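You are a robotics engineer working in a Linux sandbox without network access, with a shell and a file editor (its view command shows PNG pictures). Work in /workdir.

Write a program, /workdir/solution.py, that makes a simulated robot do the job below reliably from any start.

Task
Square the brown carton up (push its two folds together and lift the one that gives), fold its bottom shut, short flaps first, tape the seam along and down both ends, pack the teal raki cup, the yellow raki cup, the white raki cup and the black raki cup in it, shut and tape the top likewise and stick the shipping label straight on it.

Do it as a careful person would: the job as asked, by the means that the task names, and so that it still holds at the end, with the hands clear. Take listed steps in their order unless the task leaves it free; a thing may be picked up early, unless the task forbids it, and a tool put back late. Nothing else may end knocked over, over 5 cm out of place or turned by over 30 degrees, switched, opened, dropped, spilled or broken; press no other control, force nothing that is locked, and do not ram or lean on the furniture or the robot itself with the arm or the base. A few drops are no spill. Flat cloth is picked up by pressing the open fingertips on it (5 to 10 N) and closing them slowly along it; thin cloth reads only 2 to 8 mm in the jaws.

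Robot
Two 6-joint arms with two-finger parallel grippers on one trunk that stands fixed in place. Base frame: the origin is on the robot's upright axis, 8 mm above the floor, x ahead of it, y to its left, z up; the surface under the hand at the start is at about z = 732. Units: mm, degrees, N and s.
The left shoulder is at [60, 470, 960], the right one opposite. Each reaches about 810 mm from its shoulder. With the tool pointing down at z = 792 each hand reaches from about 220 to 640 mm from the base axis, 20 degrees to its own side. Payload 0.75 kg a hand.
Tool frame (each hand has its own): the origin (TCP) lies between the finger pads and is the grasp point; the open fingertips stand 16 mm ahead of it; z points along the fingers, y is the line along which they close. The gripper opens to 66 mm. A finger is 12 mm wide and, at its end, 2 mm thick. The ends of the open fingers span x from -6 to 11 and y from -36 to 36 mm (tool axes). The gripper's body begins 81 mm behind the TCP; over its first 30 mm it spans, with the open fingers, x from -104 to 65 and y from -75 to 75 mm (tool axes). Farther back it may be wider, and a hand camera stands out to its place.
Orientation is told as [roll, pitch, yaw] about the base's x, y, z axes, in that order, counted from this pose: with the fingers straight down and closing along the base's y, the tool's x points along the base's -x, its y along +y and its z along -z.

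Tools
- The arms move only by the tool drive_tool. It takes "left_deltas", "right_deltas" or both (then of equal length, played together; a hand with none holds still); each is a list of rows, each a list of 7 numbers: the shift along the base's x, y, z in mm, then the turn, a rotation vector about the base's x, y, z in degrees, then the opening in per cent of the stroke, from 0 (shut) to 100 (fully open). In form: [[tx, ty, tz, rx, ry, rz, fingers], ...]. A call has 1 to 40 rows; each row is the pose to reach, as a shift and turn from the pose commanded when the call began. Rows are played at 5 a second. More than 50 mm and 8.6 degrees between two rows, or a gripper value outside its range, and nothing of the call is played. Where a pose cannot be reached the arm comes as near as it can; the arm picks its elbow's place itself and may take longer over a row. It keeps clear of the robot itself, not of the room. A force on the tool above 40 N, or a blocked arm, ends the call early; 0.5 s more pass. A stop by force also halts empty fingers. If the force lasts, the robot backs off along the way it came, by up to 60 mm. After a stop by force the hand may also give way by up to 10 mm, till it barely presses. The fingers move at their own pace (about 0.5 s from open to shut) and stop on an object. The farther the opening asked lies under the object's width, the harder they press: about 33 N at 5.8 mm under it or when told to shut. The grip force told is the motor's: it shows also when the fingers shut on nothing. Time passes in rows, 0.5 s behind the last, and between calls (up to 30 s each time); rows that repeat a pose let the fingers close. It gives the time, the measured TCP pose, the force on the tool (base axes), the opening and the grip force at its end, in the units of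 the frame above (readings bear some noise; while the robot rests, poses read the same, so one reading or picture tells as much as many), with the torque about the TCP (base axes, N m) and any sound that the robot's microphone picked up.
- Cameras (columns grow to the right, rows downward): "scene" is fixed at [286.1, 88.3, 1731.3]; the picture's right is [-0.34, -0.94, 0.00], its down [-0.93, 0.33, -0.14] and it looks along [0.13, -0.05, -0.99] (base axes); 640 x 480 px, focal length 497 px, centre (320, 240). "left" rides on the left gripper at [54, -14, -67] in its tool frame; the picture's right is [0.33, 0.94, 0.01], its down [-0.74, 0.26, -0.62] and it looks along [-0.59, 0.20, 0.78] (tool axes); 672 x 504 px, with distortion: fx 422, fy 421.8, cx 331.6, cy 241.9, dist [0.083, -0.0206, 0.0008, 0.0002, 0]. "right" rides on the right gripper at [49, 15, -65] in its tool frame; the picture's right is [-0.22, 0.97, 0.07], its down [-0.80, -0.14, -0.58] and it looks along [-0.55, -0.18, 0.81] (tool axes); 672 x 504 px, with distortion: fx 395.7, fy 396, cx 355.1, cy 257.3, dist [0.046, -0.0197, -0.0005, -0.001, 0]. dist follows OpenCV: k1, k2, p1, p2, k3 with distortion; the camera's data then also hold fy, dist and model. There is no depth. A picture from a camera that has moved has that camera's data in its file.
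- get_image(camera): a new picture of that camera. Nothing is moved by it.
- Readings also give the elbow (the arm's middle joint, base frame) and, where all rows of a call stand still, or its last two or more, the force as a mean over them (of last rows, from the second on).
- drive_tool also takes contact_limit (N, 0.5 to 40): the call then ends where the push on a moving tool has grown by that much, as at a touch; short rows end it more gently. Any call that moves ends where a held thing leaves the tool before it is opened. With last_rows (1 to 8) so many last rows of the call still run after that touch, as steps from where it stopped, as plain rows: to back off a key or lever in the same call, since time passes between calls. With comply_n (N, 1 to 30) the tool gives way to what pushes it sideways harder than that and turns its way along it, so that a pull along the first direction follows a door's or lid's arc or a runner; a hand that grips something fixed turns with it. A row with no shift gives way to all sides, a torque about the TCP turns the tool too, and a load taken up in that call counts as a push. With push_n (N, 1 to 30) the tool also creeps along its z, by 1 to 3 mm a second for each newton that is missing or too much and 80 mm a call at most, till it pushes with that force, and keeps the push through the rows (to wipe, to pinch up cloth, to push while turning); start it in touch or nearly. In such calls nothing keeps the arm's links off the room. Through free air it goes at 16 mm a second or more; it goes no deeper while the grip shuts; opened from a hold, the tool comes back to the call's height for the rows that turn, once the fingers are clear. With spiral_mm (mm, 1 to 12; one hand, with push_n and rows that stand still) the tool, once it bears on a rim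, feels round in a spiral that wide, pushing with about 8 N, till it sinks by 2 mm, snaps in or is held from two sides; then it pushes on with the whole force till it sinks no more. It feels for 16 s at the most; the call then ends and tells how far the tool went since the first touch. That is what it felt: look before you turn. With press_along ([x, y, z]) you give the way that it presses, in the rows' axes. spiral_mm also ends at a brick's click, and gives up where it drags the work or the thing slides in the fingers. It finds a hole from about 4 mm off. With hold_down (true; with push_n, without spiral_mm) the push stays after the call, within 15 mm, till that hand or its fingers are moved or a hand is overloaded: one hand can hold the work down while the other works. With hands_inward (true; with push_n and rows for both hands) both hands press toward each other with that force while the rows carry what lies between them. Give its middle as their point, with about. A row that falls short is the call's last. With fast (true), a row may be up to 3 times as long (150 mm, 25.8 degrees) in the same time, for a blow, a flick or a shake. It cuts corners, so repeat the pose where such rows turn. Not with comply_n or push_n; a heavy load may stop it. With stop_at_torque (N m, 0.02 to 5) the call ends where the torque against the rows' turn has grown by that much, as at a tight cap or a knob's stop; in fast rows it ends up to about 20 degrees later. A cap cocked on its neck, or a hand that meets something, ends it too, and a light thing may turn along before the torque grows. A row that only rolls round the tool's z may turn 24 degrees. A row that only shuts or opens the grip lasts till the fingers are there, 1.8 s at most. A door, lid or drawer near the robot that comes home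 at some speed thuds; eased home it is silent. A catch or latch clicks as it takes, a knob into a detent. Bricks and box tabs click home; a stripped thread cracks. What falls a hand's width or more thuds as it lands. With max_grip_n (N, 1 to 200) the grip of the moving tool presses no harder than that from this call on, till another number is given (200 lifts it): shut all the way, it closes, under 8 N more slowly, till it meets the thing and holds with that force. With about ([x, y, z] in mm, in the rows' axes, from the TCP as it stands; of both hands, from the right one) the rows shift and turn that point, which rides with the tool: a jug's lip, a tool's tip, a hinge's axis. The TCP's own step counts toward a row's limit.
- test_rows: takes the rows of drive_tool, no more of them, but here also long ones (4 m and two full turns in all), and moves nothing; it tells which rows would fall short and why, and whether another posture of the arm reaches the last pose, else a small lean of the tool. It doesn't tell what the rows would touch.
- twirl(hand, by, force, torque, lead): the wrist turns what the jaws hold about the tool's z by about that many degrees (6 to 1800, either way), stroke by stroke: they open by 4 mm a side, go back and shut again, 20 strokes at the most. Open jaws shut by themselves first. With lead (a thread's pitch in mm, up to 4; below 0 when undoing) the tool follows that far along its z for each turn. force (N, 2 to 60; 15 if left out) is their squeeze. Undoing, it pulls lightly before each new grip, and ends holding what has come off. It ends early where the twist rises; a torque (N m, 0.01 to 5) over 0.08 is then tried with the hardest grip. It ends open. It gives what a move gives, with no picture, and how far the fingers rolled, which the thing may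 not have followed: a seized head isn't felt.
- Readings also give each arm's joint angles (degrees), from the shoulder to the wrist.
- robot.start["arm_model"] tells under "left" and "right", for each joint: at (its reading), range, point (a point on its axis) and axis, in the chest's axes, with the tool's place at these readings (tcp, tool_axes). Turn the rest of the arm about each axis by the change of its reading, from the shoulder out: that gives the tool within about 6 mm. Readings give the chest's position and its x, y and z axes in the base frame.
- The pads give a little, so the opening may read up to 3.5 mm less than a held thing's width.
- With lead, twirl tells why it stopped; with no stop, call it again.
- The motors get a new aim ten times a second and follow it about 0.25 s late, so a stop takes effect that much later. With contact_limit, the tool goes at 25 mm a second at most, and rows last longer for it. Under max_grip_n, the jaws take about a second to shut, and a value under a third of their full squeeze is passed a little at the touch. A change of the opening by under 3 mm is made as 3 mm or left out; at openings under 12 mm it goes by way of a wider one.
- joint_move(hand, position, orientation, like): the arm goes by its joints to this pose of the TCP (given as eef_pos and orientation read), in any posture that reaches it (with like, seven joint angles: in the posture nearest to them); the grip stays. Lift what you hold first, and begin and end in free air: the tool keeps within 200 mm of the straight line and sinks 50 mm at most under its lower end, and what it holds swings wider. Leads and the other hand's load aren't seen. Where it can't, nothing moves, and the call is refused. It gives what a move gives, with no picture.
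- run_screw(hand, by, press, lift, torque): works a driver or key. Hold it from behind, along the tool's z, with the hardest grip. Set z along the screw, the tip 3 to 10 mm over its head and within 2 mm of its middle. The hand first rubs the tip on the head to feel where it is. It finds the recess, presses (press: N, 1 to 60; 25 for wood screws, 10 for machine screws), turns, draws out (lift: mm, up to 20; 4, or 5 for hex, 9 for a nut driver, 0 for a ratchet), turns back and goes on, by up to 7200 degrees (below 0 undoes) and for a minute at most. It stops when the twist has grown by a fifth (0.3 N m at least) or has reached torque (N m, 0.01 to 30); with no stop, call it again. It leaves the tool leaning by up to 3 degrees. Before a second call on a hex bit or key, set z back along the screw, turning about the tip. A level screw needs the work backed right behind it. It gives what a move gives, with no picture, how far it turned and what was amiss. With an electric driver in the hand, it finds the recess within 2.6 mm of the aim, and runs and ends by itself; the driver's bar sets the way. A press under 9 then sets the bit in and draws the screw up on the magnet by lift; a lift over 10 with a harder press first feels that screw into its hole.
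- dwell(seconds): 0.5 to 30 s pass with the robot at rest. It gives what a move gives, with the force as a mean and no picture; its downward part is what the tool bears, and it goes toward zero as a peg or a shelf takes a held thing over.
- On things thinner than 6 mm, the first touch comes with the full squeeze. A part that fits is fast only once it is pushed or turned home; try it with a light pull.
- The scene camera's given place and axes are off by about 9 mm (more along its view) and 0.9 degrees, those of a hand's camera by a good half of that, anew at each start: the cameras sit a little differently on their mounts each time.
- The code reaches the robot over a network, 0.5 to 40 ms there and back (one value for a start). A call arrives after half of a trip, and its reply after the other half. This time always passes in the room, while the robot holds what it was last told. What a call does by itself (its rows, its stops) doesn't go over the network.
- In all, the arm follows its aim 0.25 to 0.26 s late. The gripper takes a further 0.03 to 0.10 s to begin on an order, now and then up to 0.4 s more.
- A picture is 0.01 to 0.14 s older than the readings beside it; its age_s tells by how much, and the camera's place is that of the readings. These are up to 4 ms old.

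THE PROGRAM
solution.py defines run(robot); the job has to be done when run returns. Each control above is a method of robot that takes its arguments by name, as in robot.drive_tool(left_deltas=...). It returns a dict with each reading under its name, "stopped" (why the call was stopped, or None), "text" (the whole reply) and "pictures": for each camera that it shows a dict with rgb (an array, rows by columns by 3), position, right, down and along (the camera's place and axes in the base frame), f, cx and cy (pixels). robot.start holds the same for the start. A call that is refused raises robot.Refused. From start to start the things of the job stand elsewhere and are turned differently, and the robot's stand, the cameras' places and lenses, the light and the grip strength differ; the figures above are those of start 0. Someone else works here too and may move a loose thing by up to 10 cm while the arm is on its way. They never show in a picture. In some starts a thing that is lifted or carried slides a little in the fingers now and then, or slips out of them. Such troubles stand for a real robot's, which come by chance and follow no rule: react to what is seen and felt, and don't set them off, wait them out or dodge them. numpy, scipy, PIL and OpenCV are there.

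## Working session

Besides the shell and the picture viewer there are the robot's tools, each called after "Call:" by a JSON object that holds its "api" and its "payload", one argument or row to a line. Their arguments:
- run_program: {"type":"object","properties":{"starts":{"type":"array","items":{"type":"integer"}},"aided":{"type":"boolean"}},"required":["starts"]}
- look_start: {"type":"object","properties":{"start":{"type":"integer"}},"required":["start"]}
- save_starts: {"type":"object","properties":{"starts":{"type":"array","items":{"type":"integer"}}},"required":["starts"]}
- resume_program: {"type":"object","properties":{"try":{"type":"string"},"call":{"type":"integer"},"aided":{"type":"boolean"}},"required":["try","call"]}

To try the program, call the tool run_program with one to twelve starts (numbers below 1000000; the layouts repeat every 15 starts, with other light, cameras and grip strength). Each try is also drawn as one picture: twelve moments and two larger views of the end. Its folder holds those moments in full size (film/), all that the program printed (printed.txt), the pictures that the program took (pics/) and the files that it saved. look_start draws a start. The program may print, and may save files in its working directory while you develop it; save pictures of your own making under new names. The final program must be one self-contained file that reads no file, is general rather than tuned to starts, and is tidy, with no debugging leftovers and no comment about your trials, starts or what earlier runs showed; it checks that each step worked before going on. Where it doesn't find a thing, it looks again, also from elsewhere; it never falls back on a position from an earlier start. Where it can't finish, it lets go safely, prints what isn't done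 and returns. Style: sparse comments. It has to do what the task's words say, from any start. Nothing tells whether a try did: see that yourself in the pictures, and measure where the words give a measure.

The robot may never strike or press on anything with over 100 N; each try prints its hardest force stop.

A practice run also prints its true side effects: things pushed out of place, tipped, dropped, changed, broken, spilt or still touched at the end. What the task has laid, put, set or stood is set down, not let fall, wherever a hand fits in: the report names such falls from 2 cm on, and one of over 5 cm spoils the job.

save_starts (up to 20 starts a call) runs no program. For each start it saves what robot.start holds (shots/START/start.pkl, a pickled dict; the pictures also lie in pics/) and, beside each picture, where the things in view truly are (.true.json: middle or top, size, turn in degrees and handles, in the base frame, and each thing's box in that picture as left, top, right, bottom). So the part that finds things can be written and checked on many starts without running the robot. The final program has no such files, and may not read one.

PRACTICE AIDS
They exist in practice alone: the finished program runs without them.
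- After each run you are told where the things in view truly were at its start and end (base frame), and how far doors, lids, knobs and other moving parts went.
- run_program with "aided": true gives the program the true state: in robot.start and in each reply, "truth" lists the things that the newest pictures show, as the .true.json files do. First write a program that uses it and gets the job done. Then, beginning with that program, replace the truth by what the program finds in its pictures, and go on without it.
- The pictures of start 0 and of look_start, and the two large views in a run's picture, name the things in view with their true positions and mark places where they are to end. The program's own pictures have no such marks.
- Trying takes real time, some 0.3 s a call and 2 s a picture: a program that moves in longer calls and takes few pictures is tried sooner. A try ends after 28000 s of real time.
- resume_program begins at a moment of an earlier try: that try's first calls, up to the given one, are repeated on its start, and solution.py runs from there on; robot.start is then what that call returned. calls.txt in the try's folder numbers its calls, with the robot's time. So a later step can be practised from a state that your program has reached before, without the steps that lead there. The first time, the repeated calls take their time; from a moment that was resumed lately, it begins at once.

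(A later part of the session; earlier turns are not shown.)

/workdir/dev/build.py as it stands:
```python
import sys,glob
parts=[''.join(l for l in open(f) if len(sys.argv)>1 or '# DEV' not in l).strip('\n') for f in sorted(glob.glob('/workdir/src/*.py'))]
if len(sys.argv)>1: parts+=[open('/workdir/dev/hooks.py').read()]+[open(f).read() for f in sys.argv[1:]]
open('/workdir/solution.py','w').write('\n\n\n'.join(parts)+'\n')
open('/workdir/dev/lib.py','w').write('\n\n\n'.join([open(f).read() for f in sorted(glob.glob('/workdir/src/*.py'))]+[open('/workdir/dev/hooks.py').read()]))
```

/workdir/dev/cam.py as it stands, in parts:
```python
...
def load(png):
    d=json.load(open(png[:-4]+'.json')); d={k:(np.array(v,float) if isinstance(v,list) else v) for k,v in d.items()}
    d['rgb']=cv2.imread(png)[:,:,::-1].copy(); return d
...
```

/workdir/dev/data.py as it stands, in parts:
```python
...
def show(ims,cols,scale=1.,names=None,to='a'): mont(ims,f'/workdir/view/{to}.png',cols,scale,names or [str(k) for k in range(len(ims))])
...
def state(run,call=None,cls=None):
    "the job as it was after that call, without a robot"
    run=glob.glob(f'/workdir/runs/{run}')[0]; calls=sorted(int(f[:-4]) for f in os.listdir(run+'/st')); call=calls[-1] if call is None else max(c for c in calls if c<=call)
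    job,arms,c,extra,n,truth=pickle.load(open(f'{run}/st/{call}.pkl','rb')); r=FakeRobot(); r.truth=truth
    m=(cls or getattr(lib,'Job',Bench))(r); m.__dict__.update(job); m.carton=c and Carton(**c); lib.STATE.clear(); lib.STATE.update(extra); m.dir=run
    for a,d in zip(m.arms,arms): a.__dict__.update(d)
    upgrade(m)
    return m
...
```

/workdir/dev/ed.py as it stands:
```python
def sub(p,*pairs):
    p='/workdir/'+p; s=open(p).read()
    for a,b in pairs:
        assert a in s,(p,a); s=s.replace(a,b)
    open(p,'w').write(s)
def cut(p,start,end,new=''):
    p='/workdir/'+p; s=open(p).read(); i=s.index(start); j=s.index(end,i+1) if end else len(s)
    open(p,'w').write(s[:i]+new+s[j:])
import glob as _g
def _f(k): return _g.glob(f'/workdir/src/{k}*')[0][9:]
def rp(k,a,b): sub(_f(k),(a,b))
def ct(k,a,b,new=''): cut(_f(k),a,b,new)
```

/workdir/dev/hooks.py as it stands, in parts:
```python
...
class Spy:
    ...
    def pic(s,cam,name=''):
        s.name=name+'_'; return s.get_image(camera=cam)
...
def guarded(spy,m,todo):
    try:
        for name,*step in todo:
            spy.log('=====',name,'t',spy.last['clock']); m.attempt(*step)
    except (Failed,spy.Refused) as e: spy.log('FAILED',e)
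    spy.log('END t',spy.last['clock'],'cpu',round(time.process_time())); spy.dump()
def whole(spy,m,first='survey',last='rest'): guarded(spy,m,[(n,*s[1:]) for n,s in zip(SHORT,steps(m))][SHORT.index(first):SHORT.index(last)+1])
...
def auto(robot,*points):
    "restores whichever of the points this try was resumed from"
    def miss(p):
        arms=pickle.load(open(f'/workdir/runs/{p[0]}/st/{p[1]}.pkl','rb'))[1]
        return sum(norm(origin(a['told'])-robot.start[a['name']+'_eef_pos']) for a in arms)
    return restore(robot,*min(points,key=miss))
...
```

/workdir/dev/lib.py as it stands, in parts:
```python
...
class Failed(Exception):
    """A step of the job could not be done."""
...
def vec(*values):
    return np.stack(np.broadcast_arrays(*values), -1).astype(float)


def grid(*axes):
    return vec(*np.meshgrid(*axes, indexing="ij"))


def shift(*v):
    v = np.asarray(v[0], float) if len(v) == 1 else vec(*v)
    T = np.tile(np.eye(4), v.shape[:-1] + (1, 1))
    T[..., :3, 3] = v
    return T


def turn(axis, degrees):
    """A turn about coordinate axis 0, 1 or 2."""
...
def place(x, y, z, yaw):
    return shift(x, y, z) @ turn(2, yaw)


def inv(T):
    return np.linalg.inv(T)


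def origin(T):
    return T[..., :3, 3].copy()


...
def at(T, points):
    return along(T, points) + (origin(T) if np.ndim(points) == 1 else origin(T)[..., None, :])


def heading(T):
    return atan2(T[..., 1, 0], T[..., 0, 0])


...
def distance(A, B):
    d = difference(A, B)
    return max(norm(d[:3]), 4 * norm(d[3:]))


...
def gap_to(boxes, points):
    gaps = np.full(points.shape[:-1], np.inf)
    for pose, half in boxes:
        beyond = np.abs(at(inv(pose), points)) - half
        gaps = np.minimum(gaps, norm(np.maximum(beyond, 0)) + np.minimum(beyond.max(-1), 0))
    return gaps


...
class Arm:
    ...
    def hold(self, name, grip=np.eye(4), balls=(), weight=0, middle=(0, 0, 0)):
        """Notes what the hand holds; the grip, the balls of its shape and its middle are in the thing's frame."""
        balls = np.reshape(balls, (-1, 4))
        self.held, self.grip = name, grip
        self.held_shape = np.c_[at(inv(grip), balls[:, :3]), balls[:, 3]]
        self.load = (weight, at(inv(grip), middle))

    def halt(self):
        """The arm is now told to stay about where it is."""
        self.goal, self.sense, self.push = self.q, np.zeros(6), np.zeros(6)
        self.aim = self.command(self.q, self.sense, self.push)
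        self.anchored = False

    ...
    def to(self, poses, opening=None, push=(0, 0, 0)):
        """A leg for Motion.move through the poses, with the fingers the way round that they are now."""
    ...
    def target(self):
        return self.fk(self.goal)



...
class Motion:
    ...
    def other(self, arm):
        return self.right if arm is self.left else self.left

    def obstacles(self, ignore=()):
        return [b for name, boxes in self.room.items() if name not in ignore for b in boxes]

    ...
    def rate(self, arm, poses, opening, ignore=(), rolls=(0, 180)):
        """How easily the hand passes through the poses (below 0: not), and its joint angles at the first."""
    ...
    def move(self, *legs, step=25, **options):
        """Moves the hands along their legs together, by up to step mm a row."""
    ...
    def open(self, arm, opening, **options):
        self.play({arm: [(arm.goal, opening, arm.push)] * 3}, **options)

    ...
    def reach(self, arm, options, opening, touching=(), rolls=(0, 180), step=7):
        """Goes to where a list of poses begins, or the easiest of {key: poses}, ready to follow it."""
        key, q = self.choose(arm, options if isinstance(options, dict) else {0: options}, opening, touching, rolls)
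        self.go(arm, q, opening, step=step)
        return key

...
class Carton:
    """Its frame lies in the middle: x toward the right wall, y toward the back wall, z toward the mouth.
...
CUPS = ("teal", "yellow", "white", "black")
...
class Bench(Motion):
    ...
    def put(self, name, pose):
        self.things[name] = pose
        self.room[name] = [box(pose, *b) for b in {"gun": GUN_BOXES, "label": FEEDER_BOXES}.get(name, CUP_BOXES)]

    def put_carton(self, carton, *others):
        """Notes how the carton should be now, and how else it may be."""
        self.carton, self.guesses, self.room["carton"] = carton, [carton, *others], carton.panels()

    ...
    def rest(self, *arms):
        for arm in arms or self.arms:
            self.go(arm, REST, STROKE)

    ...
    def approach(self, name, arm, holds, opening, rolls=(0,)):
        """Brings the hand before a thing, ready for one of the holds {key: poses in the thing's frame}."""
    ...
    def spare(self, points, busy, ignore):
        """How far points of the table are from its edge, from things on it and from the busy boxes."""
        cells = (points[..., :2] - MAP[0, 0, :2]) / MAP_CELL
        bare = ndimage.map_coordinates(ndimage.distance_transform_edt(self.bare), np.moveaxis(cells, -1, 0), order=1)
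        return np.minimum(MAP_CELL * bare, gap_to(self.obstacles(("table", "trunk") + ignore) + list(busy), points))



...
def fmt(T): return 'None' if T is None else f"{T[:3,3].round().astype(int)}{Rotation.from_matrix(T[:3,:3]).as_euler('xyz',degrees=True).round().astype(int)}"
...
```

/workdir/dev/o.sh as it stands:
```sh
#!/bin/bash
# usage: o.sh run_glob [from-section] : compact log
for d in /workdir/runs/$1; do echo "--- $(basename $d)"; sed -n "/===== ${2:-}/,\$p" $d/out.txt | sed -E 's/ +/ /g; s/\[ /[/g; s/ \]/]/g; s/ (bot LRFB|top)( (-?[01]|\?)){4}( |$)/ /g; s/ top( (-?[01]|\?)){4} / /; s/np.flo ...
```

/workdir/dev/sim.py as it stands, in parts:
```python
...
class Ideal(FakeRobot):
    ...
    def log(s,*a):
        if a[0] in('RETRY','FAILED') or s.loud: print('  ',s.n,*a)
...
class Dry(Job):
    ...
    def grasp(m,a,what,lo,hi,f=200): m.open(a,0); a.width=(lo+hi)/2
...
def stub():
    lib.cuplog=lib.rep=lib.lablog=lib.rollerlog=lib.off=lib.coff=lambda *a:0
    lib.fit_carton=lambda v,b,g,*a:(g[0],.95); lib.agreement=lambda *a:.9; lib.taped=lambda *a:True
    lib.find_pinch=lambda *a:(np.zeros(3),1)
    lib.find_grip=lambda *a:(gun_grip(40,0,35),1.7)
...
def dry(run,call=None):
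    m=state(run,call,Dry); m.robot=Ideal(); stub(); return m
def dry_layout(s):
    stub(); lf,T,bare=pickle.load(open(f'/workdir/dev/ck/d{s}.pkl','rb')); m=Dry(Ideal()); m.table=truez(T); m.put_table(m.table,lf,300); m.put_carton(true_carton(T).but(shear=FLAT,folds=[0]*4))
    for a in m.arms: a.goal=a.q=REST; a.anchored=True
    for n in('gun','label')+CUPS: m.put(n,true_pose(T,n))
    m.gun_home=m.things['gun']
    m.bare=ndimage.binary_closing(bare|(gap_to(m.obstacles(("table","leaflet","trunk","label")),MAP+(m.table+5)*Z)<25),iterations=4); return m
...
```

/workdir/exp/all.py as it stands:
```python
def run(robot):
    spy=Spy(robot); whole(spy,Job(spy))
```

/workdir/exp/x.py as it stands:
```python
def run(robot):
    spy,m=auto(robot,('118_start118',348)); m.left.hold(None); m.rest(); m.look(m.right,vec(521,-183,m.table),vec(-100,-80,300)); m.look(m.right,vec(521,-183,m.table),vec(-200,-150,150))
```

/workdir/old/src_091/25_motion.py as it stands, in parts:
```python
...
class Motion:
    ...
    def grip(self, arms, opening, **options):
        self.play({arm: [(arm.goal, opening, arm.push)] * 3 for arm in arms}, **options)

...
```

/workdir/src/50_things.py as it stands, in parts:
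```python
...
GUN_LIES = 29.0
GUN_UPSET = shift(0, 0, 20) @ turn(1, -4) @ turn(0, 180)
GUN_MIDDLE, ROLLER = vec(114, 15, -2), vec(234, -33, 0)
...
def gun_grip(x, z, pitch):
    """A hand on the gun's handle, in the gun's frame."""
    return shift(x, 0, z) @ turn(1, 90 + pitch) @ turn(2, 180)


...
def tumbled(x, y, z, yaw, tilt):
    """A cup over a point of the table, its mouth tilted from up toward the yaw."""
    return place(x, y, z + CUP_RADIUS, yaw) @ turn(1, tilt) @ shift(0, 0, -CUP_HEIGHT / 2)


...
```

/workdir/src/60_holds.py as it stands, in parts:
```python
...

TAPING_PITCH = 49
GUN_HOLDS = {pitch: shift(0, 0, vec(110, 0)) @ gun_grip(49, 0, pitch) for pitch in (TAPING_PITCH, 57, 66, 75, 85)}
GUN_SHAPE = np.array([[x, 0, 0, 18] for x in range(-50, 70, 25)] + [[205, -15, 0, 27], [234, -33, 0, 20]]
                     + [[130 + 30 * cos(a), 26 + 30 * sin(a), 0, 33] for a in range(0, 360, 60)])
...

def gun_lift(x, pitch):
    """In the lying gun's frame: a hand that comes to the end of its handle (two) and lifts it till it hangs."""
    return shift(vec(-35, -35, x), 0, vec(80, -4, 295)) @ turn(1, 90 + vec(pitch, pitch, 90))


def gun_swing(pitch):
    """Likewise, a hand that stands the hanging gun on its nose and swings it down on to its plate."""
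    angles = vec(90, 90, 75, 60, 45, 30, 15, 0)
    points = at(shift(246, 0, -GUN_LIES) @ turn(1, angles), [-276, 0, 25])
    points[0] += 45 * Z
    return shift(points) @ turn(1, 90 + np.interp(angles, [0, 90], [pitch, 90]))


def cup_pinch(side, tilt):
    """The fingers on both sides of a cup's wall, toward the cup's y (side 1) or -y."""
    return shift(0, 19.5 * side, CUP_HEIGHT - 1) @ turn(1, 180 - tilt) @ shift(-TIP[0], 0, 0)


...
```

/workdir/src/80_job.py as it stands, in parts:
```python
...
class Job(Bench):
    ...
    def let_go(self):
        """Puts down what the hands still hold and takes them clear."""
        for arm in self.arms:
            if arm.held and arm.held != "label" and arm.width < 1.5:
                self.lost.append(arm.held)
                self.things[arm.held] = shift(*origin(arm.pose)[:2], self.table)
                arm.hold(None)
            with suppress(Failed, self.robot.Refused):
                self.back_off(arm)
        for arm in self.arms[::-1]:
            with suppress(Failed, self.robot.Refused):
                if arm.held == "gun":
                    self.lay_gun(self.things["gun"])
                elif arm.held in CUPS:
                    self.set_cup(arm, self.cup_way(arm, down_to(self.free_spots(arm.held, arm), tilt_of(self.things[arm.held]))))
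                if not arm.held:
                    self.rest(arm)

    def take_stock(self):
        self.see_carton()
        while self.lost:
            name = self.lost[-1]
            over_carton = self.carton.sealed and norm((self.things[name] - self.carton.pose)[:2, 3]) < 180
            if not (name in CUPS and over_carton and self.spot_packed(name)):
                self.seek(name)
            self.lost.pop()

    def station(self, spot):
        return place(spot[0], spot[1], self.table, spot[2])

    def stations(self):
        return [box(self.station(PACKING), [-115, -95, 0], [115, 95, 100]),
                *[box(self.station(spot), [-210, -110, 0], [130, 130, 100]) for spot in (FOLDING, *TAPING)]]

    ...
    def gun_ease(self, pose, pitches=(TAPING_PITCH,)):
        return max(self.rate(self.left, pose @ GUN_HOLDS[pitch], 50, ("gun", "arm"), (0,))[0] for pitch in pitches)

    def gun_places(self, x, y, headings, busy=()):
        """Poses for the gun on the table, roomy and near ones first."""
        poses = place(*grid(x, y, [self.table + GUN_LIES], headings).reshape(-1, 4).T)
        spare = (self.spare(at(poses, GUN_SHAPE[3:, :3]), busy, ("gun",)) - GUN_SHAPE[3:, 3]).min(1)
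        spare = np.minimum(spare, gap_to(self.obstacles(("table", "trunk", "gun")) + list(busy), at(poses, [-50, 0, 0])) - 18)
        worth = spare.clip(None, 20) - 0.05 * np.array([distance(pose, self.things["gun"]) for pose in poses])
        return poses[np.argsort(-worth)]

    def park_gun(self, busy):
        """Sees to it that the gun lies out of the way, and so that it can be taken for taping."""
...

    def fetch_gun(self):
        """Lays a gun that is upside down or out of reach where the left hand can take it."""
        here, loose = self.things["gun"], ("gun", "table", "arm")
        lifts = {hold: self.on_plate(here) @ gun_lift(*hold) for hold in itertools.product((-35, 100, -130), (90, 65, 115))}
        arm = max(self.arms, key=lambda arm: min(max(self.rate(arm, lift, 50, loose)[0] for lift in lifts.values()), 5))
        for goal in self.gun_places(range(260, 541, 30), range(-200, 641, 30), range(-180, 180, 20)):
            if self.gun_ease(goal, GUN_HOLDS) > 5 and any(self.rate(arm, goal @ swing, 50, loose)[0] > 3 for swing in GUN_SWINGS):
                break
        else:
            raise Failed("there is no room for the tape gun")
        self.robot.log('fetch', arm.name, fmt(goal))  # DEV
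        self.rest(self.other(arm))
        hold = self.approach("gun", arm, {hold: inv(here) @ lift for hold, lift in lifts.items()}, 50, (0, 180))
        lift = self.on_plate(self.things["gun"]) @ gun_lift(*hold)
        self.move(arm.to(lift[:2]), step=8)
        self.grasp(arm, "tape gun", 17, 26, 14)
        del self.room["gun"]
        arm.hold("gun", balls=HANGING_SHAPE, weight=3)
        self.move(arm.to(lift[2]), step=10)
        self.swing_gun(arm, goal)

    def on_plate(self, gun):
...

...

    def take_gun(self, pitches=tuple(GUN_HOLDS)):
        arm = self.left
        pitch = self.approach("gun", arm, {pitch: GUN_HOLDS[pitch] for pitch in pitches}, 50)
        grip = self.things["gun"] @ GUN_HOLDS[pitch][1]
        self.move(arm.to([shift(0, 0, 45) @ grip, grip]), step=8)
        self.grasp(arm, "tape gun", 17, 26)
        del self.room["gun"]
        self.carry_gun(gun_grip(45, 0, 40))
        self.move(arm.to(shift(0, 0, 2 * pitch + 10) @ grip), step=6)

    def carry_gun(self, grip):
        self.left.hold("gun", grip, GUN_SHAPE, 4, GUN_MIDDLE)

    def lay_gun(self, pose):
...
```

```bash
cd /workdir; python - <<'E'
import sys; sys.path.insert(0,'dev')
from ed import *
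ct('60','def gun_lift(','def cup_pinch(','''def gun_lift(x, pitch):
    """In the lying gun's frame: a hand that comes to the end of its handle (two) and lifts it till it hangs."""
    return gun_grip(vec(HANDLE_END, HANDLE_END, x), vec(80, -4, 295), vec(pitch, pitch, 90))


def gun_swing(pitch):
    """Likewise, a hand that stands the hanging gun on its nose and swings it down on to its plate."""
    angles = vec(90, 90, 75, 60, 45, 30, 15, 0)
    x, _, z = at(shift(241, 0, -GUN_LIES) @ turn(1, angles), [HANDLE_END - 241, 0, 25]).T
    return gun_grip(x, np.r_[295, z[1:]], np.interp(angles, [0, 90], [pitch, 90]))


''')
rp('60','TAPING_PITCH = 49\n','TAPING_PITCH, HANDLE_END = 49, -35\n')
ct('80','    def fetch_gun(','    def take_gun(','''    def on_plate(self):
        return place(*origin(self.things["gun"])[:2], self.table + GUN_LIES, heading(self.things["gun"]))

    def fetch_gun(self):
        """Lays a gun that is upside down or out of reach where the left hand can take it."""
        here, loose = self.things["gun"], ("gun", "table", "arm")
        holds = {hold: inv(here) @ self.on_plate() @ gun_lift(*hold) for hold in itertools.product((0, 100, -130), (90, 65, 115))}
        arm = max(self.arms, key=lambda arm: min(max(self.rate(arm, here @ way, 50, loose)[0] for way in holds.values()), 3))
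        self.rest(self.other(arm))
        way = holds[self.approach("gun", arm, holds, 50, (0, 180))]
        roll = turn(2, 180 * (here[2, 2] * arm.target[:3, 0] @ here[:3, 0] < 0))
        for goal in self.gun_places(range(260, 541, 30), range(-200, 641, 30), range(-180, 180, 20)):
            if self.rate(arm, goal @ gun_swing(80) @ roll, 50, loose, (0,))[0] > 3 and self.gun_ease(goal, GUN_HOLDS) > 5:
                break
        else:
            raise Failed("there is no room for the tape gun")
        self.robot.log('fetch', arm.name, fmt(goal))  # DEV
        self.move(arm.to(self.things["gun"] @ way[:2]), step=8)
        self.grasp(arm, "tape gun", 17, 26, 14)
        del self.room["gun"]
        arm.hold("gun", gun_grip(HANDLE_END, 0, 0) @ roll, GUN_SHAPE, 3, GUN_MIDDLE)
        self.move(arm.to(self.things["gun"] @ way[2]), step=10)
        self.swing_gun(arm, goal)

    def swing_gun(self, arm, pose):
        way = pose @ gun_swing(80) @ turn(2, 180 * (arm.grip[2, 0] < 0))
        self.reach(arm, way, 0, ("table", "leaflet"), (0,), 3)
        self.move(arm.to(way), step=8)
        arm.hold(None)
        self.put("gun", pose)
        self.open(arm, 50)
        self.move(arm.to(shift(0, 0, 80) @ way[-1]), step=10)

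''')
rp('80','''        arm = self.left
        pitch = self.approach("gun"''','''        arm = self.left
        if self.gun_ease(self.things["gun"], GUN_HOLDS) < 0:
            self.fetch_gun()
            self.rest(self.right)
        pitch = self.approach("gun"''')
rp('80','''                if arm.held == "gun":
                    self.lay_gun''','''                if arm.held == "gun" and arm.grip[0, 3] < 0:
                    self.swing_gun(arm, self.on_plate())
                elif arm.held == "gun":
                    self.lay_gun''')
E
python dev/build.py exp/all.py; cat > dev/tgun.py <<'E'
# dry: gun dropped anywhere near its way, either side up
from sim import *
lib.retried=lambda m,e:0; Dry.choose=Job.choose; bad=0
for s in eval(sys.argv[1]):
    rng=np.random.default_rng(s); m=dry_layout(s%15); m.tight=-99
    j,A,c=pickle.load(open(f'/tmp/snap_{s%15}_shut.pkl','rb')); vars(m).update(j); m.put_carton(Carton(**c))
    for a,d in zip(m.arms,A): vars(a).update(d)
    m.rest(); F=[]; m.robot.log=lambda *a: a[0]=='fetch' and F.append(a[1][0]+a[2])
    while 1:
        x,y,h=rng.uniform([260,-300,-180],[620,600,180]); P=place(x,y,m.table,h)@(GUN_UPSET if s%2 else shift(0,0,29)); S=at(P,GUN_SHAPE[:,:3])
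        if (m.spare(S,(),('gun',))-GUN_SHAPE[:,3]).min()>0: break
    m.put('gun',P); t=time.time(); e=''
    try: m.park_gun(m.stations())
    except Failed as x: bad+=1; e=f"FAIL {x} {[f.name for f in traceback.extract_tb(x.__traceback__)][2:6]}"
    print(s,origin(P)[:2].round(),round(h),*[' '.join(f.split()) for f in F],round(time.time()-t),e,flush=True)
E
cd dev; time (python tgun.py 'range(14)' > /tmp/a.txt 2>&1 &  python tgun.py 'range(14,28)' > /tmp/b.txt 2>&1; wait); cat /tmp/a.txt /tmp/b.txt | cut -c1-170
```

```text
0 [597. 434.] -179 0 
1 [444. 555.] -128 l[350 280 763][ 0 0 60] 2 
2 [442. 568.] -98 0 
3 [ 395. -218.] 58 r[ 320 -110 769][ 0 0 -40] 4 FAIL the right hand has no room to work ['take_gun', 'fetch_gun', 'swing_gun', 'reach']
4 [578.  44.] 86 0 FAIL the right hand has no room to work ['take_gun', 'fetch_gun', 'approach', 'come']
5 [505. 483.] -98 l[440 340 767][ 0 0 80] 1 
6 [619. 195.] 134 0 FAIL the left hand has no room to work ['take_gun', 'fetch_gun', 'approach', 'come']
7 [443. 484.] -50 l[500 250 779][ 0 0 140] 1 
8 [378. 589.] -65 0 
9 [540. 344.] 150 l[350 490 763][ 0 0 -40] 1 
10 [436. 483.] -40 0 
11 [565. 229.] -69 l[530 370 774][ 0 0 120] 1 
12 [522. 240.] 76 0 
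13 [615. -42.] 113 0 FAIL the right hand has no room to work ['take_gun', 'fetch_gun', 'approach', 'come']
14 [361. 289.] 67 0 
15 [509. 434.] -56 l[530 340 761][ 0 0 120] 1 
16 [575. 469.] -164 0 
17 [273. 211.] 39 l[500 460 763][ 0 0 -140] 1 
18 [400. 492.] -37 0 
19 [541. 185.] -68 l[500 250 761][ 0 0 120] 1 
20 [318. 404.] 14 0 
21 [ 503. -123.] 62 0 FAIL the right hand has no room to work ['take_gun', 'fetch_gun', 'approach', 'come']
22 [567. 453.] -161 0 
23 [496. 188.] 126 0 FAIL the left hand has no room to work ['take_gun', 'fetch_gun', 'approach', 'come']
24 [418. 344.] -46 0 
25 [617. 408.] -136 l[380 310 764][ 0 0 40] 1 
26 [606. 168.] -107 0 FAIL the left hand has no room to work ['take_gun', 'fetch_gun', 'approach', 'come']
27 [545. 455.] 162 l[320 520 763][ 0 0 -40] 1 
real	0m15.366s
user	0m25.961s
sys	0m0.407s
```

```bash
cd /workdir; python - <<'E'
import sys; sys.path.insert(0,'dev')
from ed import *
rp('60','''vec(HANDLE_END, HANDLE_END, x), vec(80, -4, 295), vec(pitch, pitch, 90))''','''vec(HANDLE_END, HANDLE_END, x / 4 - 30, x), vec(80, -4, 170, 295), vec(pitch, pitch, pitch / 2 + 45, 90))''')
rp('60','''def gun_lift(''','''def gun_misses(boxes, pose):
    return (gap_to(boxes, at(pose, GUN_SHAPE[:, :3])) > GUN_SHAPE[:, 3]).all()


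def gun_lift(''')
rp('80','''(gap_to(busy, at(here, GUN_SHAPE[:, :3])) > GUN_SHAPE[:, 3]).all()''','gun_misses(busy, here)')
rp('80','''        free = (gap_to(self.room["carton"], at(self.gun_home, GUN_SHAPE[:, :3])) > GUN_SHAPE[:, 3]).all()
''','')
rp('80','if free and distance(','if gun_misses(self.room["carton"], self.gun_home) and distance(')
rp('80','''        holds = {hold: inv(here) @ self.on_plate() @ gun_lift(*hold) for hold in itertools.product((0, 100, -130), (90, 65, 115))}
''','''        holds = {hold: inv(here) @ self.on_plate() @ gun_lift(*hold)
                 for hold in itertools.product((0, 120, 240, -130), (90, 65, 115, 45, 135))}
''')
rp('80','''            if self.rate(arm, goal @ gun_swing(80) @ roll, 50, loose, (0,))[0] > 3 and self.gun_ease(goal, GUN_HOLDS) > 5:
''','''            if (gun_misses(self.obstacles(loose), goal) and self.gun_ease(goal, GUN_HOLDS) > 5
                    and self.rate(arm, goal @ gun_swing() @ roll, 50, loose, (0,))[0] > 3):
''')
rp('80','gun_swing(80)','gun_swing()')
rp('60','def gun_swing(pitch)','def gun_swing()')
rp('60','[pitch, 90]))','[80, 90]))')
E
python dev/build.py exp/all.py; cd dev; time (python tgun.py 'range(25)' > /tmp/a.txt 2>&1 &  python tgun.py 'range(25,50)' > /tmp/b.txt 2>&1; wait); cat /tmp/a.txt /tmp/b.txt | grep -E 'FAIL| r\[' | cut -c1-170; cd ..; ./p <<'E'
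from sim import *
m=dry('118_start118',375); m.robot.loud=True; m.put('gun',place(494,-201,m.table,121)@GUN_UPSET); m.lost[:]=[]
for n in('white','yellow'): print(origin(m.things[n]))
m.put('white',tumbled(417,-182,m.table,10,90)); m.put('yellow',tumbled(556,-118,m.table,-68,90))
m.park_gun(m.stations())
E
```

```text
3 [ 395. -218.] 58 24 FAIL there is no room for the tape gun ['take_gun', 'fetch_gun']
4 [578.  44.] 86 0 FAIL the right hand has no room to work ['take_gun', 'fetch_gun', 'approach', 'come']
13 [615. -42.] 113 0 FAIL the right hand has no room to work ['take_gun', 'fetch_gun', 'approach', 'come']
21 [ 503. -123.] 62 0 FAIL the right hand has no room to work ['take_gun', 'fetch_gun', 'approach', 'come']
23 [496. 188.] 126 0 FAIL the left hand has no room to work ['take_gun', 'fetch_gun', 'approach', 'come']
26 [606. 168.] -107 0 FAIL the left hand has no room to work ['take_gun', 'fetch_gun', 'approach', 'come']
29 [574. 108.] -71 0 FAIL the left hand has no room to work ['take_gun', 'fetch_gun', 'approach', 'come']
[ 400.  -200.   746.4]
[ 500.  -160.   746.4]
  NO right {(0, 90): ' -3lab1 ', (0, 65): ' -4lab1 ', (0, 115): ' -4lab1 ', (0, 45): ' -3lab1 ', (0, 135): ' -2lab1 ', (120, 90): ' -2lab1 ', (120, 65): ' -2lab1 ', (120, 115): ' -2lab1 '}
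Traceback (most recent call last):
  File "/tmp/p.py", line 6, in <module>
    m.park_gun(m.stations())
    ~~~~~~~~~~^^^^^^^^^^^^^^
  File "/workdir/dev/lib.py", line 1783, in park_gun
    self.take_gun()
    ~~~~~~~~~~~~~^^
  File "/workdir/dev/lib.py", line 1825, in take_gun
    self.fetch_gun()
    ~~~~~~~~~~~~~~^^
  File "/workdir/dev/lib.py", line 1797, in fetch_gun
    way = holds[self.approach("gun", arm, holds, 50, (0, 180))]
                ~~~~~~~~~~~~~^^^^^^^^^^^^^^^^^^^^^^^^^^^^^^^^^
  File "/workdir/dev/lib.py", line 1440, in approach
    thing, key = self.things[name], come()
                                    ~~~~^^
  File "/workdir/dev/lib.py", line 1437, in come
    return self.reach(arm, {k: self.things[name] @ poses for k, poses in holds.items()}, opening, (name,), rolls)
           ~~~~~~~~~~^^^^^^^^^^^^^^^^^^^^^^^^^^^^^^^^^^^^^^^^^^^^^^^^^^^^^^^^^^^^^^^^^^^^^^^^^^^^^^^^^^^^^^^^^^^^
  File "/workdir/dev/lib.py", line 504, in reach
    key, q = self.choose(arm, options if isinstance(options, dict) else {0: options}, opening, touching, rolls)
             ~~~~~~~~~~~^^^^^^^^^^^^^^^^^^^^^^^^^^^^^^^^^^^^^^^^^^^^^^^^^^^^^^^^^^^^^^^^^^^^^^^^^^^^^^^^^^^^^^^
  File "/workdir/dev/sim.py", line 29, in choose
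    try: k,q=Job.choose(m,a,options,o,ig,rolls)
             ~~~~~~~~~~^^^^^^^^^^^^^^^^^^^^^^^^
  File "/workdir/dev/lib.py", line 398, in choose
    raise Failed(f"the {arm.name} hand has no room to work")
lib.Failed: the right hand has no room to work
real	0m45.015s
user	1m12.025s
sys	0m0.465s
```

```bash
cd /workdir; python - <<'E'
import sys; sys.path.insert(0,'dev')
from ed import *
ct('60','def gun_lift(','def gun_swing(','''def gun_lift(lean, x, pitch):
    """In the lying gun's frame: a hand that comes to the end of its handle (two) and lifts it till it hangs."""
    way = gun_grip(vec(HANDLE_END, HANDLE_END, x / 4 - 30, x), vec(80, -4, 170, 295), vec(pitch, pitch, pitch / 2 + 45, 90))
    return turn(0, vec(lean, lean, 0, 0)) @ way


''')
rp('80','itertools.product((0, 120, 240, -130)','itertools.product((0, 12, -12), (0, 120, 240, -130)')
rp('80','''self.move(arm.to(self.things["gun"] @ way[2]), step=10)''','''self.move(arm.to(self.things["gun"] @ way[2:]), step=10)''')
E
python dev/build.py exp/all.py; ./p <<'E'
from sim import *
m=dry('118_start118',375); m.robot.loud=True; m.put('gun',place(494,-201,m.table,121)@GUN_UPSET); m.lost[:]=[]
m.put('white',tumbled(417,-182,m.table,10,90)); m.put('yellow',tumbled(556,-118,m.table,-68,90))
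try: m.park_gun(m.stations())
except Failed as e: print(e)
E
```

```text
  tight right fetch_gun/approach/come (-12, 0, 90)  -1lab1 
   2 spot gun 1 [ 494 -201  765][180  -4 121] 0.5 0
there is no room for the tape gun
```

```bash
cd /workdir; python - <<'E'
import sys; sys.path.insert(0,'dev')
from ed import *
ct('80','    def fetch_gun(','    def take_gun(','''    def fetch_gun(self):
        """Lays a gun that is upside down or out of reach where the left hand can take it."""
        here, loose = self.things["gun"], ("gun", "table", "arm")
        holds = {hold: inv(here) @ self.on_plate() @ gun_lift(*hold)
                 for hold in itertools.product((0, 12, -12), (0, 120, 240, -130), (90, 65, 115, 45, 135))}
        arm = max(self.arms, key=lambda arm: min(max(self.rate(arm, here @ way, 40, loose)[0] for way in holds.values()), 3))
        self.rest(self.other(arm))
        way = holds[self.approach("gun", arm, holds, 40, (0, 180))]
        roll = turn(2, 180 * (here[2, 2] * arm.target[:3, 0] @ here[:3, 0] < 0))
        for goal in self.gun_places(range(260, 541, 30), range(250, 641, 30), range(-180, 180, 20)):
            if (gun_misses(self.obstacles(loose), goal) and self.gun_ease(goal, GUN_HOLDS) > 5
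                    and self.rate(self.left, goal @ gun_swing() @ roll, 50, loose, (0,))[0] > 3):
                break
        else:
            raise Failed("there is no room for the tape gun")
        self.robot.log('fetch', arm.name, fmt(goal))  # DEV
        self.move(arm.to(self.things["gun"] @ way[:2]), step=8)
        self.grasp(arm, "tape gun", 17, 32, 14)
        del self.room["gun"]
        arm.hold("gun", gun_grip(HANDLE_END, 0, 0) @ roll, GUN_SHAPE, 3, GUN_MIDDLE)
        self.move(arm.to(self.things["gun"] @ way[2:]), step=10)
        gunlog(self, arm, 'hangs')  # DEV
        if arm is self.left:
            self.swing_gun(arm, goal)
        else:
            self.hand_gun_over()
            self.lay_gun(goal)

    def swing_gun(self, arm, pose):
        way = pose @ gun_swing() @ turn(2, 180 * (arm.grip[2, 0] < 0))
        self.reach(arm, way, 0, ("table", "leaflet"), (0,), 3)
        gunlog(self, arm, 'over')  # DEV
        self.move(arm.to(way), step=8)
        gunlog(self, arm, 'swung')  # DEV
        arm.hold(None)
        self.put("gun", pose)
        self.open(arm, 50)
        self.move(arm.to(shift(0, 0, 80) @ way[-1]), step=10)

    def hand_gun_over(self):
        left, right = self.arms
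        ways = {right: shift(vec(0, -60), 0, 0) @ right.grip, left: gun_grip(49, vec(90, 0), 80)}
        spots = grid(range(260, 461, 40), range(-160, 41, 40), [self.table + 300], range(0, 181, 20)).reshape(-1, 4)
        pose = max(place(*spots.T) @ turn(1, 90),
                   key=lambda pose: min(self.rate(arm, pose @ way, 50, ("arm",), (0,))[0] for arm, way in ways.items()))
        for arm, way in ways.items():
            self.reach(arm, pose @ way, 50 * (arm is left), ("arm",), (0,), 3)
        gunlog(self, right, 'offered')  # DEV
        self.move(left.to(pose @ ways[left]), step=8)
        self.grasp(left, "tape gun", 17, 26)
        self.carry_gun(ways[left][1])
        right.hold(None)
        self.open(right, 50)
        self.move(right.to(pose @ ways[right]), step=10)
        gunlog(self, left, 'taken')  # DEV
        self.rest(right)

''')
rp('80','''            self.fetch_gun()
            self.rest(self.right)
''','''            self.fetch_gun()
''')
rp('80','''            self.lost.pop()
''','''            self.lost.pop()
            if name == "gun":
                self.lost += [cup for cup in CUPS if cup in self.room and gap_to(self.room[name], origin(self.things[cup])) < 60]
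''')
E
cat >> dev/hooks.py <<'E'
def gunlog(m,arm,tag):
    m.robot.pic('scene',tag); g=m.robot.fresh.get('red tape gun'); P=inv(arm.pose)@STATE['g'] if g else 0
    m.robot.log(tag,g and (at(P,g['handles'][0]).round(),at(P,g['centre']).round(),g['tilt']),arm.width,arm.force.round())
E
sed -i 's/lib.cuplog=lib.rep=/lib.gunlog=lib.cuplog=lib.rep=/' dev/sim.py
cat > exp/x.py <<'E'
def run(robot):
    spy,m=auto(robot,('118_start118',348)); [a.halt() for a in m.arms]; m.let_go(); guarded(spy,m,[('stock',m.take_stock)]); whole(spy,m,'tape','black')
E
python dev/build.py exp/x.py; ./p <<'E'
from sim import *
m=dry('118_start118',375); m.robot.loud=True; m.put('gun',place(494,-201,m.table,121)@GUN_UPSET); m.lost[:]=[]
m.put('white',tumbled(417,-182,m.table,10,90)); m.put('yellow',tumbled(556,-118,m.table,-68,90)); t=time.time()
try: m.park_gun(m.stations())
except Failed as e: print(e)
print(time.time()-t)
E
cd dev; time (python tgun.py 'range(25)' > /tmp/a.txt 2>&1 &  python tgun.py 'range(25,50)' > /tmp/b.txt 2>&1; wait); cat /tmp/a.txt /tmp/b.txt | grep -E 'FAIL| r\[' | cut -c1-170
```

```text
  tight right fetch_gun/approach/come (0, 0, 135)  -1lab1 
   2 spot gun 1 [ 494 -201  765][180  -4 121] 0.5 0
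   2 fetch right [380 490 774][  0   0 -60]
   19 laid 0 [-0.4  0.5  0.7]
   22 spot gun 1 [380 490 774][  0   0 -60] 0.5 0
   33 laid 0 [-0.4  0.5  0.7]
3.1191375255584717
3 [ 395. -218.] 58 r[440 430 769][ 0 0 -120] 3 
4 [578.  44.] 86 0 FAIL the left hand has no room to work ['take_gun', 'fetch_gun', 'approach', 'come']
13 [615. -42.] 113 0 FAIL the right hand has no room to work ['take_gun', 'fetch_gun', 'approach', 'come']
21 [ 503. -123.] 62 0 FAIL the right hand has no room to work ['take_gun', 'fetch_gun', 'approach', 'come']
23 [496. 188.] 126 1 FAIL the left hand has no room to work ['take_gun', 'fetch_gun', 'approach', 'come']
26 [606. 168.] -107 0 FAIL the left hand has no room to work ['take_gun', 'fetch_gun', 'approach', 'come']
29 [574. 108.] -71 0 FAIL the left hand has no room to work ['take_gun', 'fetch_gun', 'approach', 'come']
43 [600. 234.] 159 l[350 520 773][ 0 0 -40] 1 FAIL the left hand has no room to work ['take_gun', 'fetch_gun', 'swing_gun', 'reach']
real	0m24.362s
user	0m46.077s
sys	0m0.315s
```

```bash
cd /workdir; sed -i "s/whole(spy,m,'tape','black')/guarded(spy,m,[('park',m.park_gun,m.stations())])/" exp/x.py; python dev/build.py exp/x.py; cat exp/x.py
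```

```text
def run(robot):
    spy,m=auto(robot,('118_start118',348)); [a.halt() for a in m.arms]; m.let_go(); guarded(spy,m,[('stock',m.take_stock)]); guarded(spy,m,[('park',m.park_gun,m.stations())])
```

Call:
{"api": "resume_program", "payload": {
  "try": "118_start118",
  "call": 348,
  "aided": true
}}

```text
start 118: the program ran to its end; ended at 1102 s after 126 calls; force stops 0; side effects: none; picture: runs/120_start118/film.png
truly, at the start (base frame, mm): brown carton middle [476.0, 282.0, 746.0], turned -79.0 degrees; teal raki cup middle [432.0, -302.0, 770.0], turned 134.0 degrees; brown carton inside top [437.0, 274.0, 818.0], turned -79.0 degrees; yellow raki cup middle [517.0, 2.0, 770.0], turned -104.0 degrees; white raki cup middle [355.0, -33.0, 770.0], turned -45.0 degrees; black raki cup middle [342.0, 139.0, 770.0], turned 177.0 degrees; shipping label middle [603.0, -181.0, 820.0], turned -103.0 degrees; brown carton left bottom flap middle [395.0, 291.0, 752.0], turned to 0.0 degrees (shut 90.0, open 0.0); brown carton front bottom flap middle [396.0, 266.0, 746.0], turned to -0.0 degrees (shut 90.0, open 0.0); brown carton left wall middle [471.0, 306.0, 752.0], turned to 2.0 degrees (shut 90.0, open 0.0); brown carton back bottom flap middle [423.0, 129.0, 755.0], turned to 0.0 degrees (shut 90.0, open 0.0); brown carton right bottom flap middle [432.0, 105.0, 749.0], turned to -0.0 degrees (shut 90.0, open 0.0); brown carton back wall middle [503.0, 145.0, 755.0], turned to 178.0 degrees (shut 90.0, open 0.0); brown carton left top flap middle [547.0, 322.0, 752.0], turned to 0.0 degrees (shut 90.0, open 0.0); brown carton front top flap middle [555.0, 298.0, 746.0], turned to -0.0 degrees (shut 90.0, open 0.0);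 brown carton back top flap middle [583.0, 160.0, 755.0], turned to 0.0 degrees (shut 90.0, open 0.0)
truly, at the end (base frame, mm): brown carton middle [260.0, 203.0, 843.0], turned -19.0 degrees; teal raki cup middle [432.0, -302.0, 770.0], turned 134.0 degrees; yellow raki cup middle [556.0, -118.0, 767.0], turned -67.0 degrees; white raki cup middle [326.0, -217.0, 767.0], turned 51.0 degrees; black raki cup middle [422.0, 601.0, 770.0], turned -141.0 degrees; shipping label middle [604.0, -181.0, 820.0], turned -103.0 degrees; red tape gun middle [533.0, 389.0, 773.0], turned -30.0 degrees; brown carton back bottom flap middle [394.0, 230.0, 843.0], turned to 47.6 degrees (shut 90.0, open 0.0); brown carton front bottom flap middle [308.0, 260.0, 843.0], turned to 47.7 degrees (shut 90.0, open 0.0); brown carton left bottom flap middle [342.0, 221.0, 782.0], turned to 86.5 degrees (shut 90.0, open 0.0); brown carton back wall middle [395.0, 155.0, 843.0], turned to 90.1 degrees (shut 90.0, open 0.0); brown carton right wall middle [328.0, 179.0, 940.0], turned to 89.9 degrees (shut 90.0, open 0.0); clay rosette middle [448.0, 676.0, 774.0], turned -74.0 degrees; clay leaf middle [522.0, 698.0, 775.0], turned -74.0 degrees; brown carton back top flap middle [372.0, 78.0, 843.0], turned to -6.1 degrees (shut 90.0, open 0.0); brown carton right top flap middle [302.0, 106.0, 940.0], turned to 0.1 degrees (shut 90.0, open 0.0)
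truly, parts that move: brown carton left bottom flap turns from 90 (shut) to 0 (open) degrees: 0 at the start, 0 to 88.7 on the way, 86.5 at the end; brown carton front bottom flap turns from 90 (shut) to 0 (open) degrees: -0 at the start, -0 to 48.2 on the way, 47.7 at the end; brown carton left wall turns from 90 (shut) to 0 (open) degrees: 2 at the start, 2 to 89.9 on the way, 89.9 at the end; brown carton back bottom flap turns from 90 (shut) to 0 (open) degrees: 0 at the start, 0 to 76.3 on the way, 47.6 at the end; brown carton right bottom flap turns from 90 (shut) to 0 (open) degrees: -0 at the start, -0 to 86.5 on the way, 86.5 at the end; brown carton back wall turns from 90 (shut) to 0 (open) degrees: 178 at the start, 90.1 to 178 on the way, 90.1 at the end; brown carton left top flap turns from 90 (shut) to 0 (open) degrees: 0 at the start, 0 to 0.4 on the way, 0.4 at the end; brown carton front top flap turns from 90 (shut) to 0 (open) degrees: -0 at the start, -0.1 to 2.3 on the way, 2.3 at the end
```

```bash
cd /workdir; dev/o.sh '120_*' | cut -c1-200; ./p <<'E'
F=sorted(glob.glob('/workdir/runs/120_start118/my/*s.png')); show([cv2.imread(f) for f in F],3,.8,[os.path.basename(f) for f in F])
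E
```

```text
--- 120_start118
#352 ===== stock t 825.5
#367 carton [408 116 862][0 0 -129] 90 [48 87 48 87] 0.94 off[-0.1 -0.8 -0 -0.1 -0.1 0.8] true 90 [48.2 86.5 48.2 86.5]
#375 spot gun 2 [493 -202 765][180 -4 120] 0.48 [-28.7 -19.6 -7.5 6.3]
#381 spot white 2 [422 -220 745][0 0 0] 0.19 [6.4 -36.5 12.5 0]
#381 brown [564 -112 775.4] 0.73
#392 fallen [556.6 -118.1 769.4] [0.8 0.6 0] 0.38 true [416 -183 768] 88 10.0
#400 spot yellow 2 None 0 None
#400 brown [428 -184 775.4] 0.63
#412 fallen [416.8 -184.5 769.4] [-0.2 1 0] 0.49 true [555 -119 769] 87 -68.0
#412 END t 925.6 cpu 17
#412 ===== park t 925.6
#416 spot gun 1 [693 -277 774][0 0 165] 0 [170.9 -94.4 1.5 44.3]
#424 spot gun 2 [493 -202 765][180 -4 121] 0.54 [-28.5 -19.1 -7.5 6.3]
#425 fetch right [380 490 774][0 0 -60]
#427 grasp tape gun right 22.0
#429 hangs (array([-4., -2., 61]), array([10., 16., 153]), 99) 22 [-4 -2 -6]
#432 offered (array([-9., 3., 68]), array([3., 19., 161]), 98) 22 [2 3 -4]
#434 grasp tape gun left 21.8
#437 taken (array([-13., -0., -10]), array([76., -17., 19]), 98) 21.8 [-1 1 -0]
#445 laid 0 [-1.6 0.4 0.2]
#450 spot gun 1 [399 459 774][0 0 -60] 0.25 [0.6 1.5 0.5 -0.1]
#458 spot gun 2 [398 459 774][0 0 -60] 0.42 [0.2 1.7 0.5 0.1]
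#462 spot gun 1 [399 459 774][0 0 -60] 0.29 [0.4 1.8 0.5 -0]
#464 grasp tape gun left 21.8
#472 laid 0 [-2.5 -0.2 -0.1]
#474 END t 1102.3 cpu 48
```

View /workdir/view/a.png

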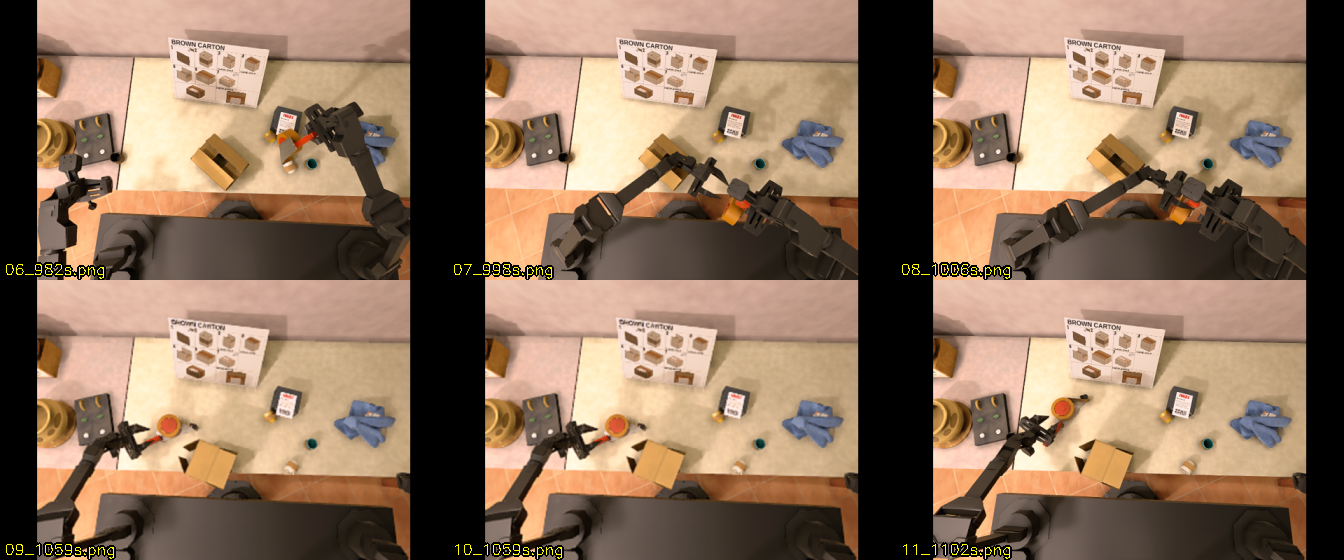

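```bash
cd /workdir; ./p <<'E'
F=sorted(glob.glob('/workdir/runs/120_start118/film/*.png')); print([os.path.basename(f) for f in F]); show([cv2.imread(f) for f in F[6:12]],3,.7,[os.path.basename(f) for f in F[6:12]])
for c in range(437,446):
    m=state('120_start118',c); print(c,fmt(m.left.pose),m.left.q.round())
E
sed -n 84,100p runs/120_start118/calls.txt | tr '\n' ';'
```

```text
['00_815s.png', '01_859s.png', '02_859s.png', '03_905s.png', '04_954s.png', '05_982s.png', '06_982s.png', '07_998s.png', '08_1006s.png', '09_1059s.png', '10_1059s.png', '11_1102s.png']
437 [ 260 -161  990][-178   79   62] [  58.   48.   60.   85.   60. -103.]
438 [ 260 -161  990][-178   79   62] [  58.   48.   60.   85.   60. -103.]
439 [ 495  212 1018][-129  -35 -142] [14. 14. 99. 65. 55. 34.]
440 [408 451 887][180 -42 -59] [-18.   5. 131.  56.  49.  62.]
441 [404 450 795][179 -41 -59] [-18.  21. 134.  71.  41.  39.]
442 [405 450 790][179 -41 -59] [-18.  23. 134.  72.  41.  38.]
443 [404 450 784][180 -41 -59] [-18.  24. 133.  73.  41.  36.]
444 [405 450 780][180 -41 -59] [-18.  25. 133.  74.  40.  35.]
445 [405 450 776][180 -41 -59] [-18.  25. 133.  75.  40.  34.]
84 157.7 s dwell;85 157.8 s get_image;86 160.3 s drive_tool;87 161.3 s dwell;88 162.3 s dwell;89 162.4 s get_image;90 167.6 s drive_tool;91 168.6 s dwell;92 169.6 s dwell;93 169.6 s get_image;94 174.0 s drive_tool;95 175.0 s dwell;96 176.0 s dwell;97 176.0 s get_image;98 181.0 s drive_tool;99 182.0 s dwell;100 183.0 s dwell;
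```

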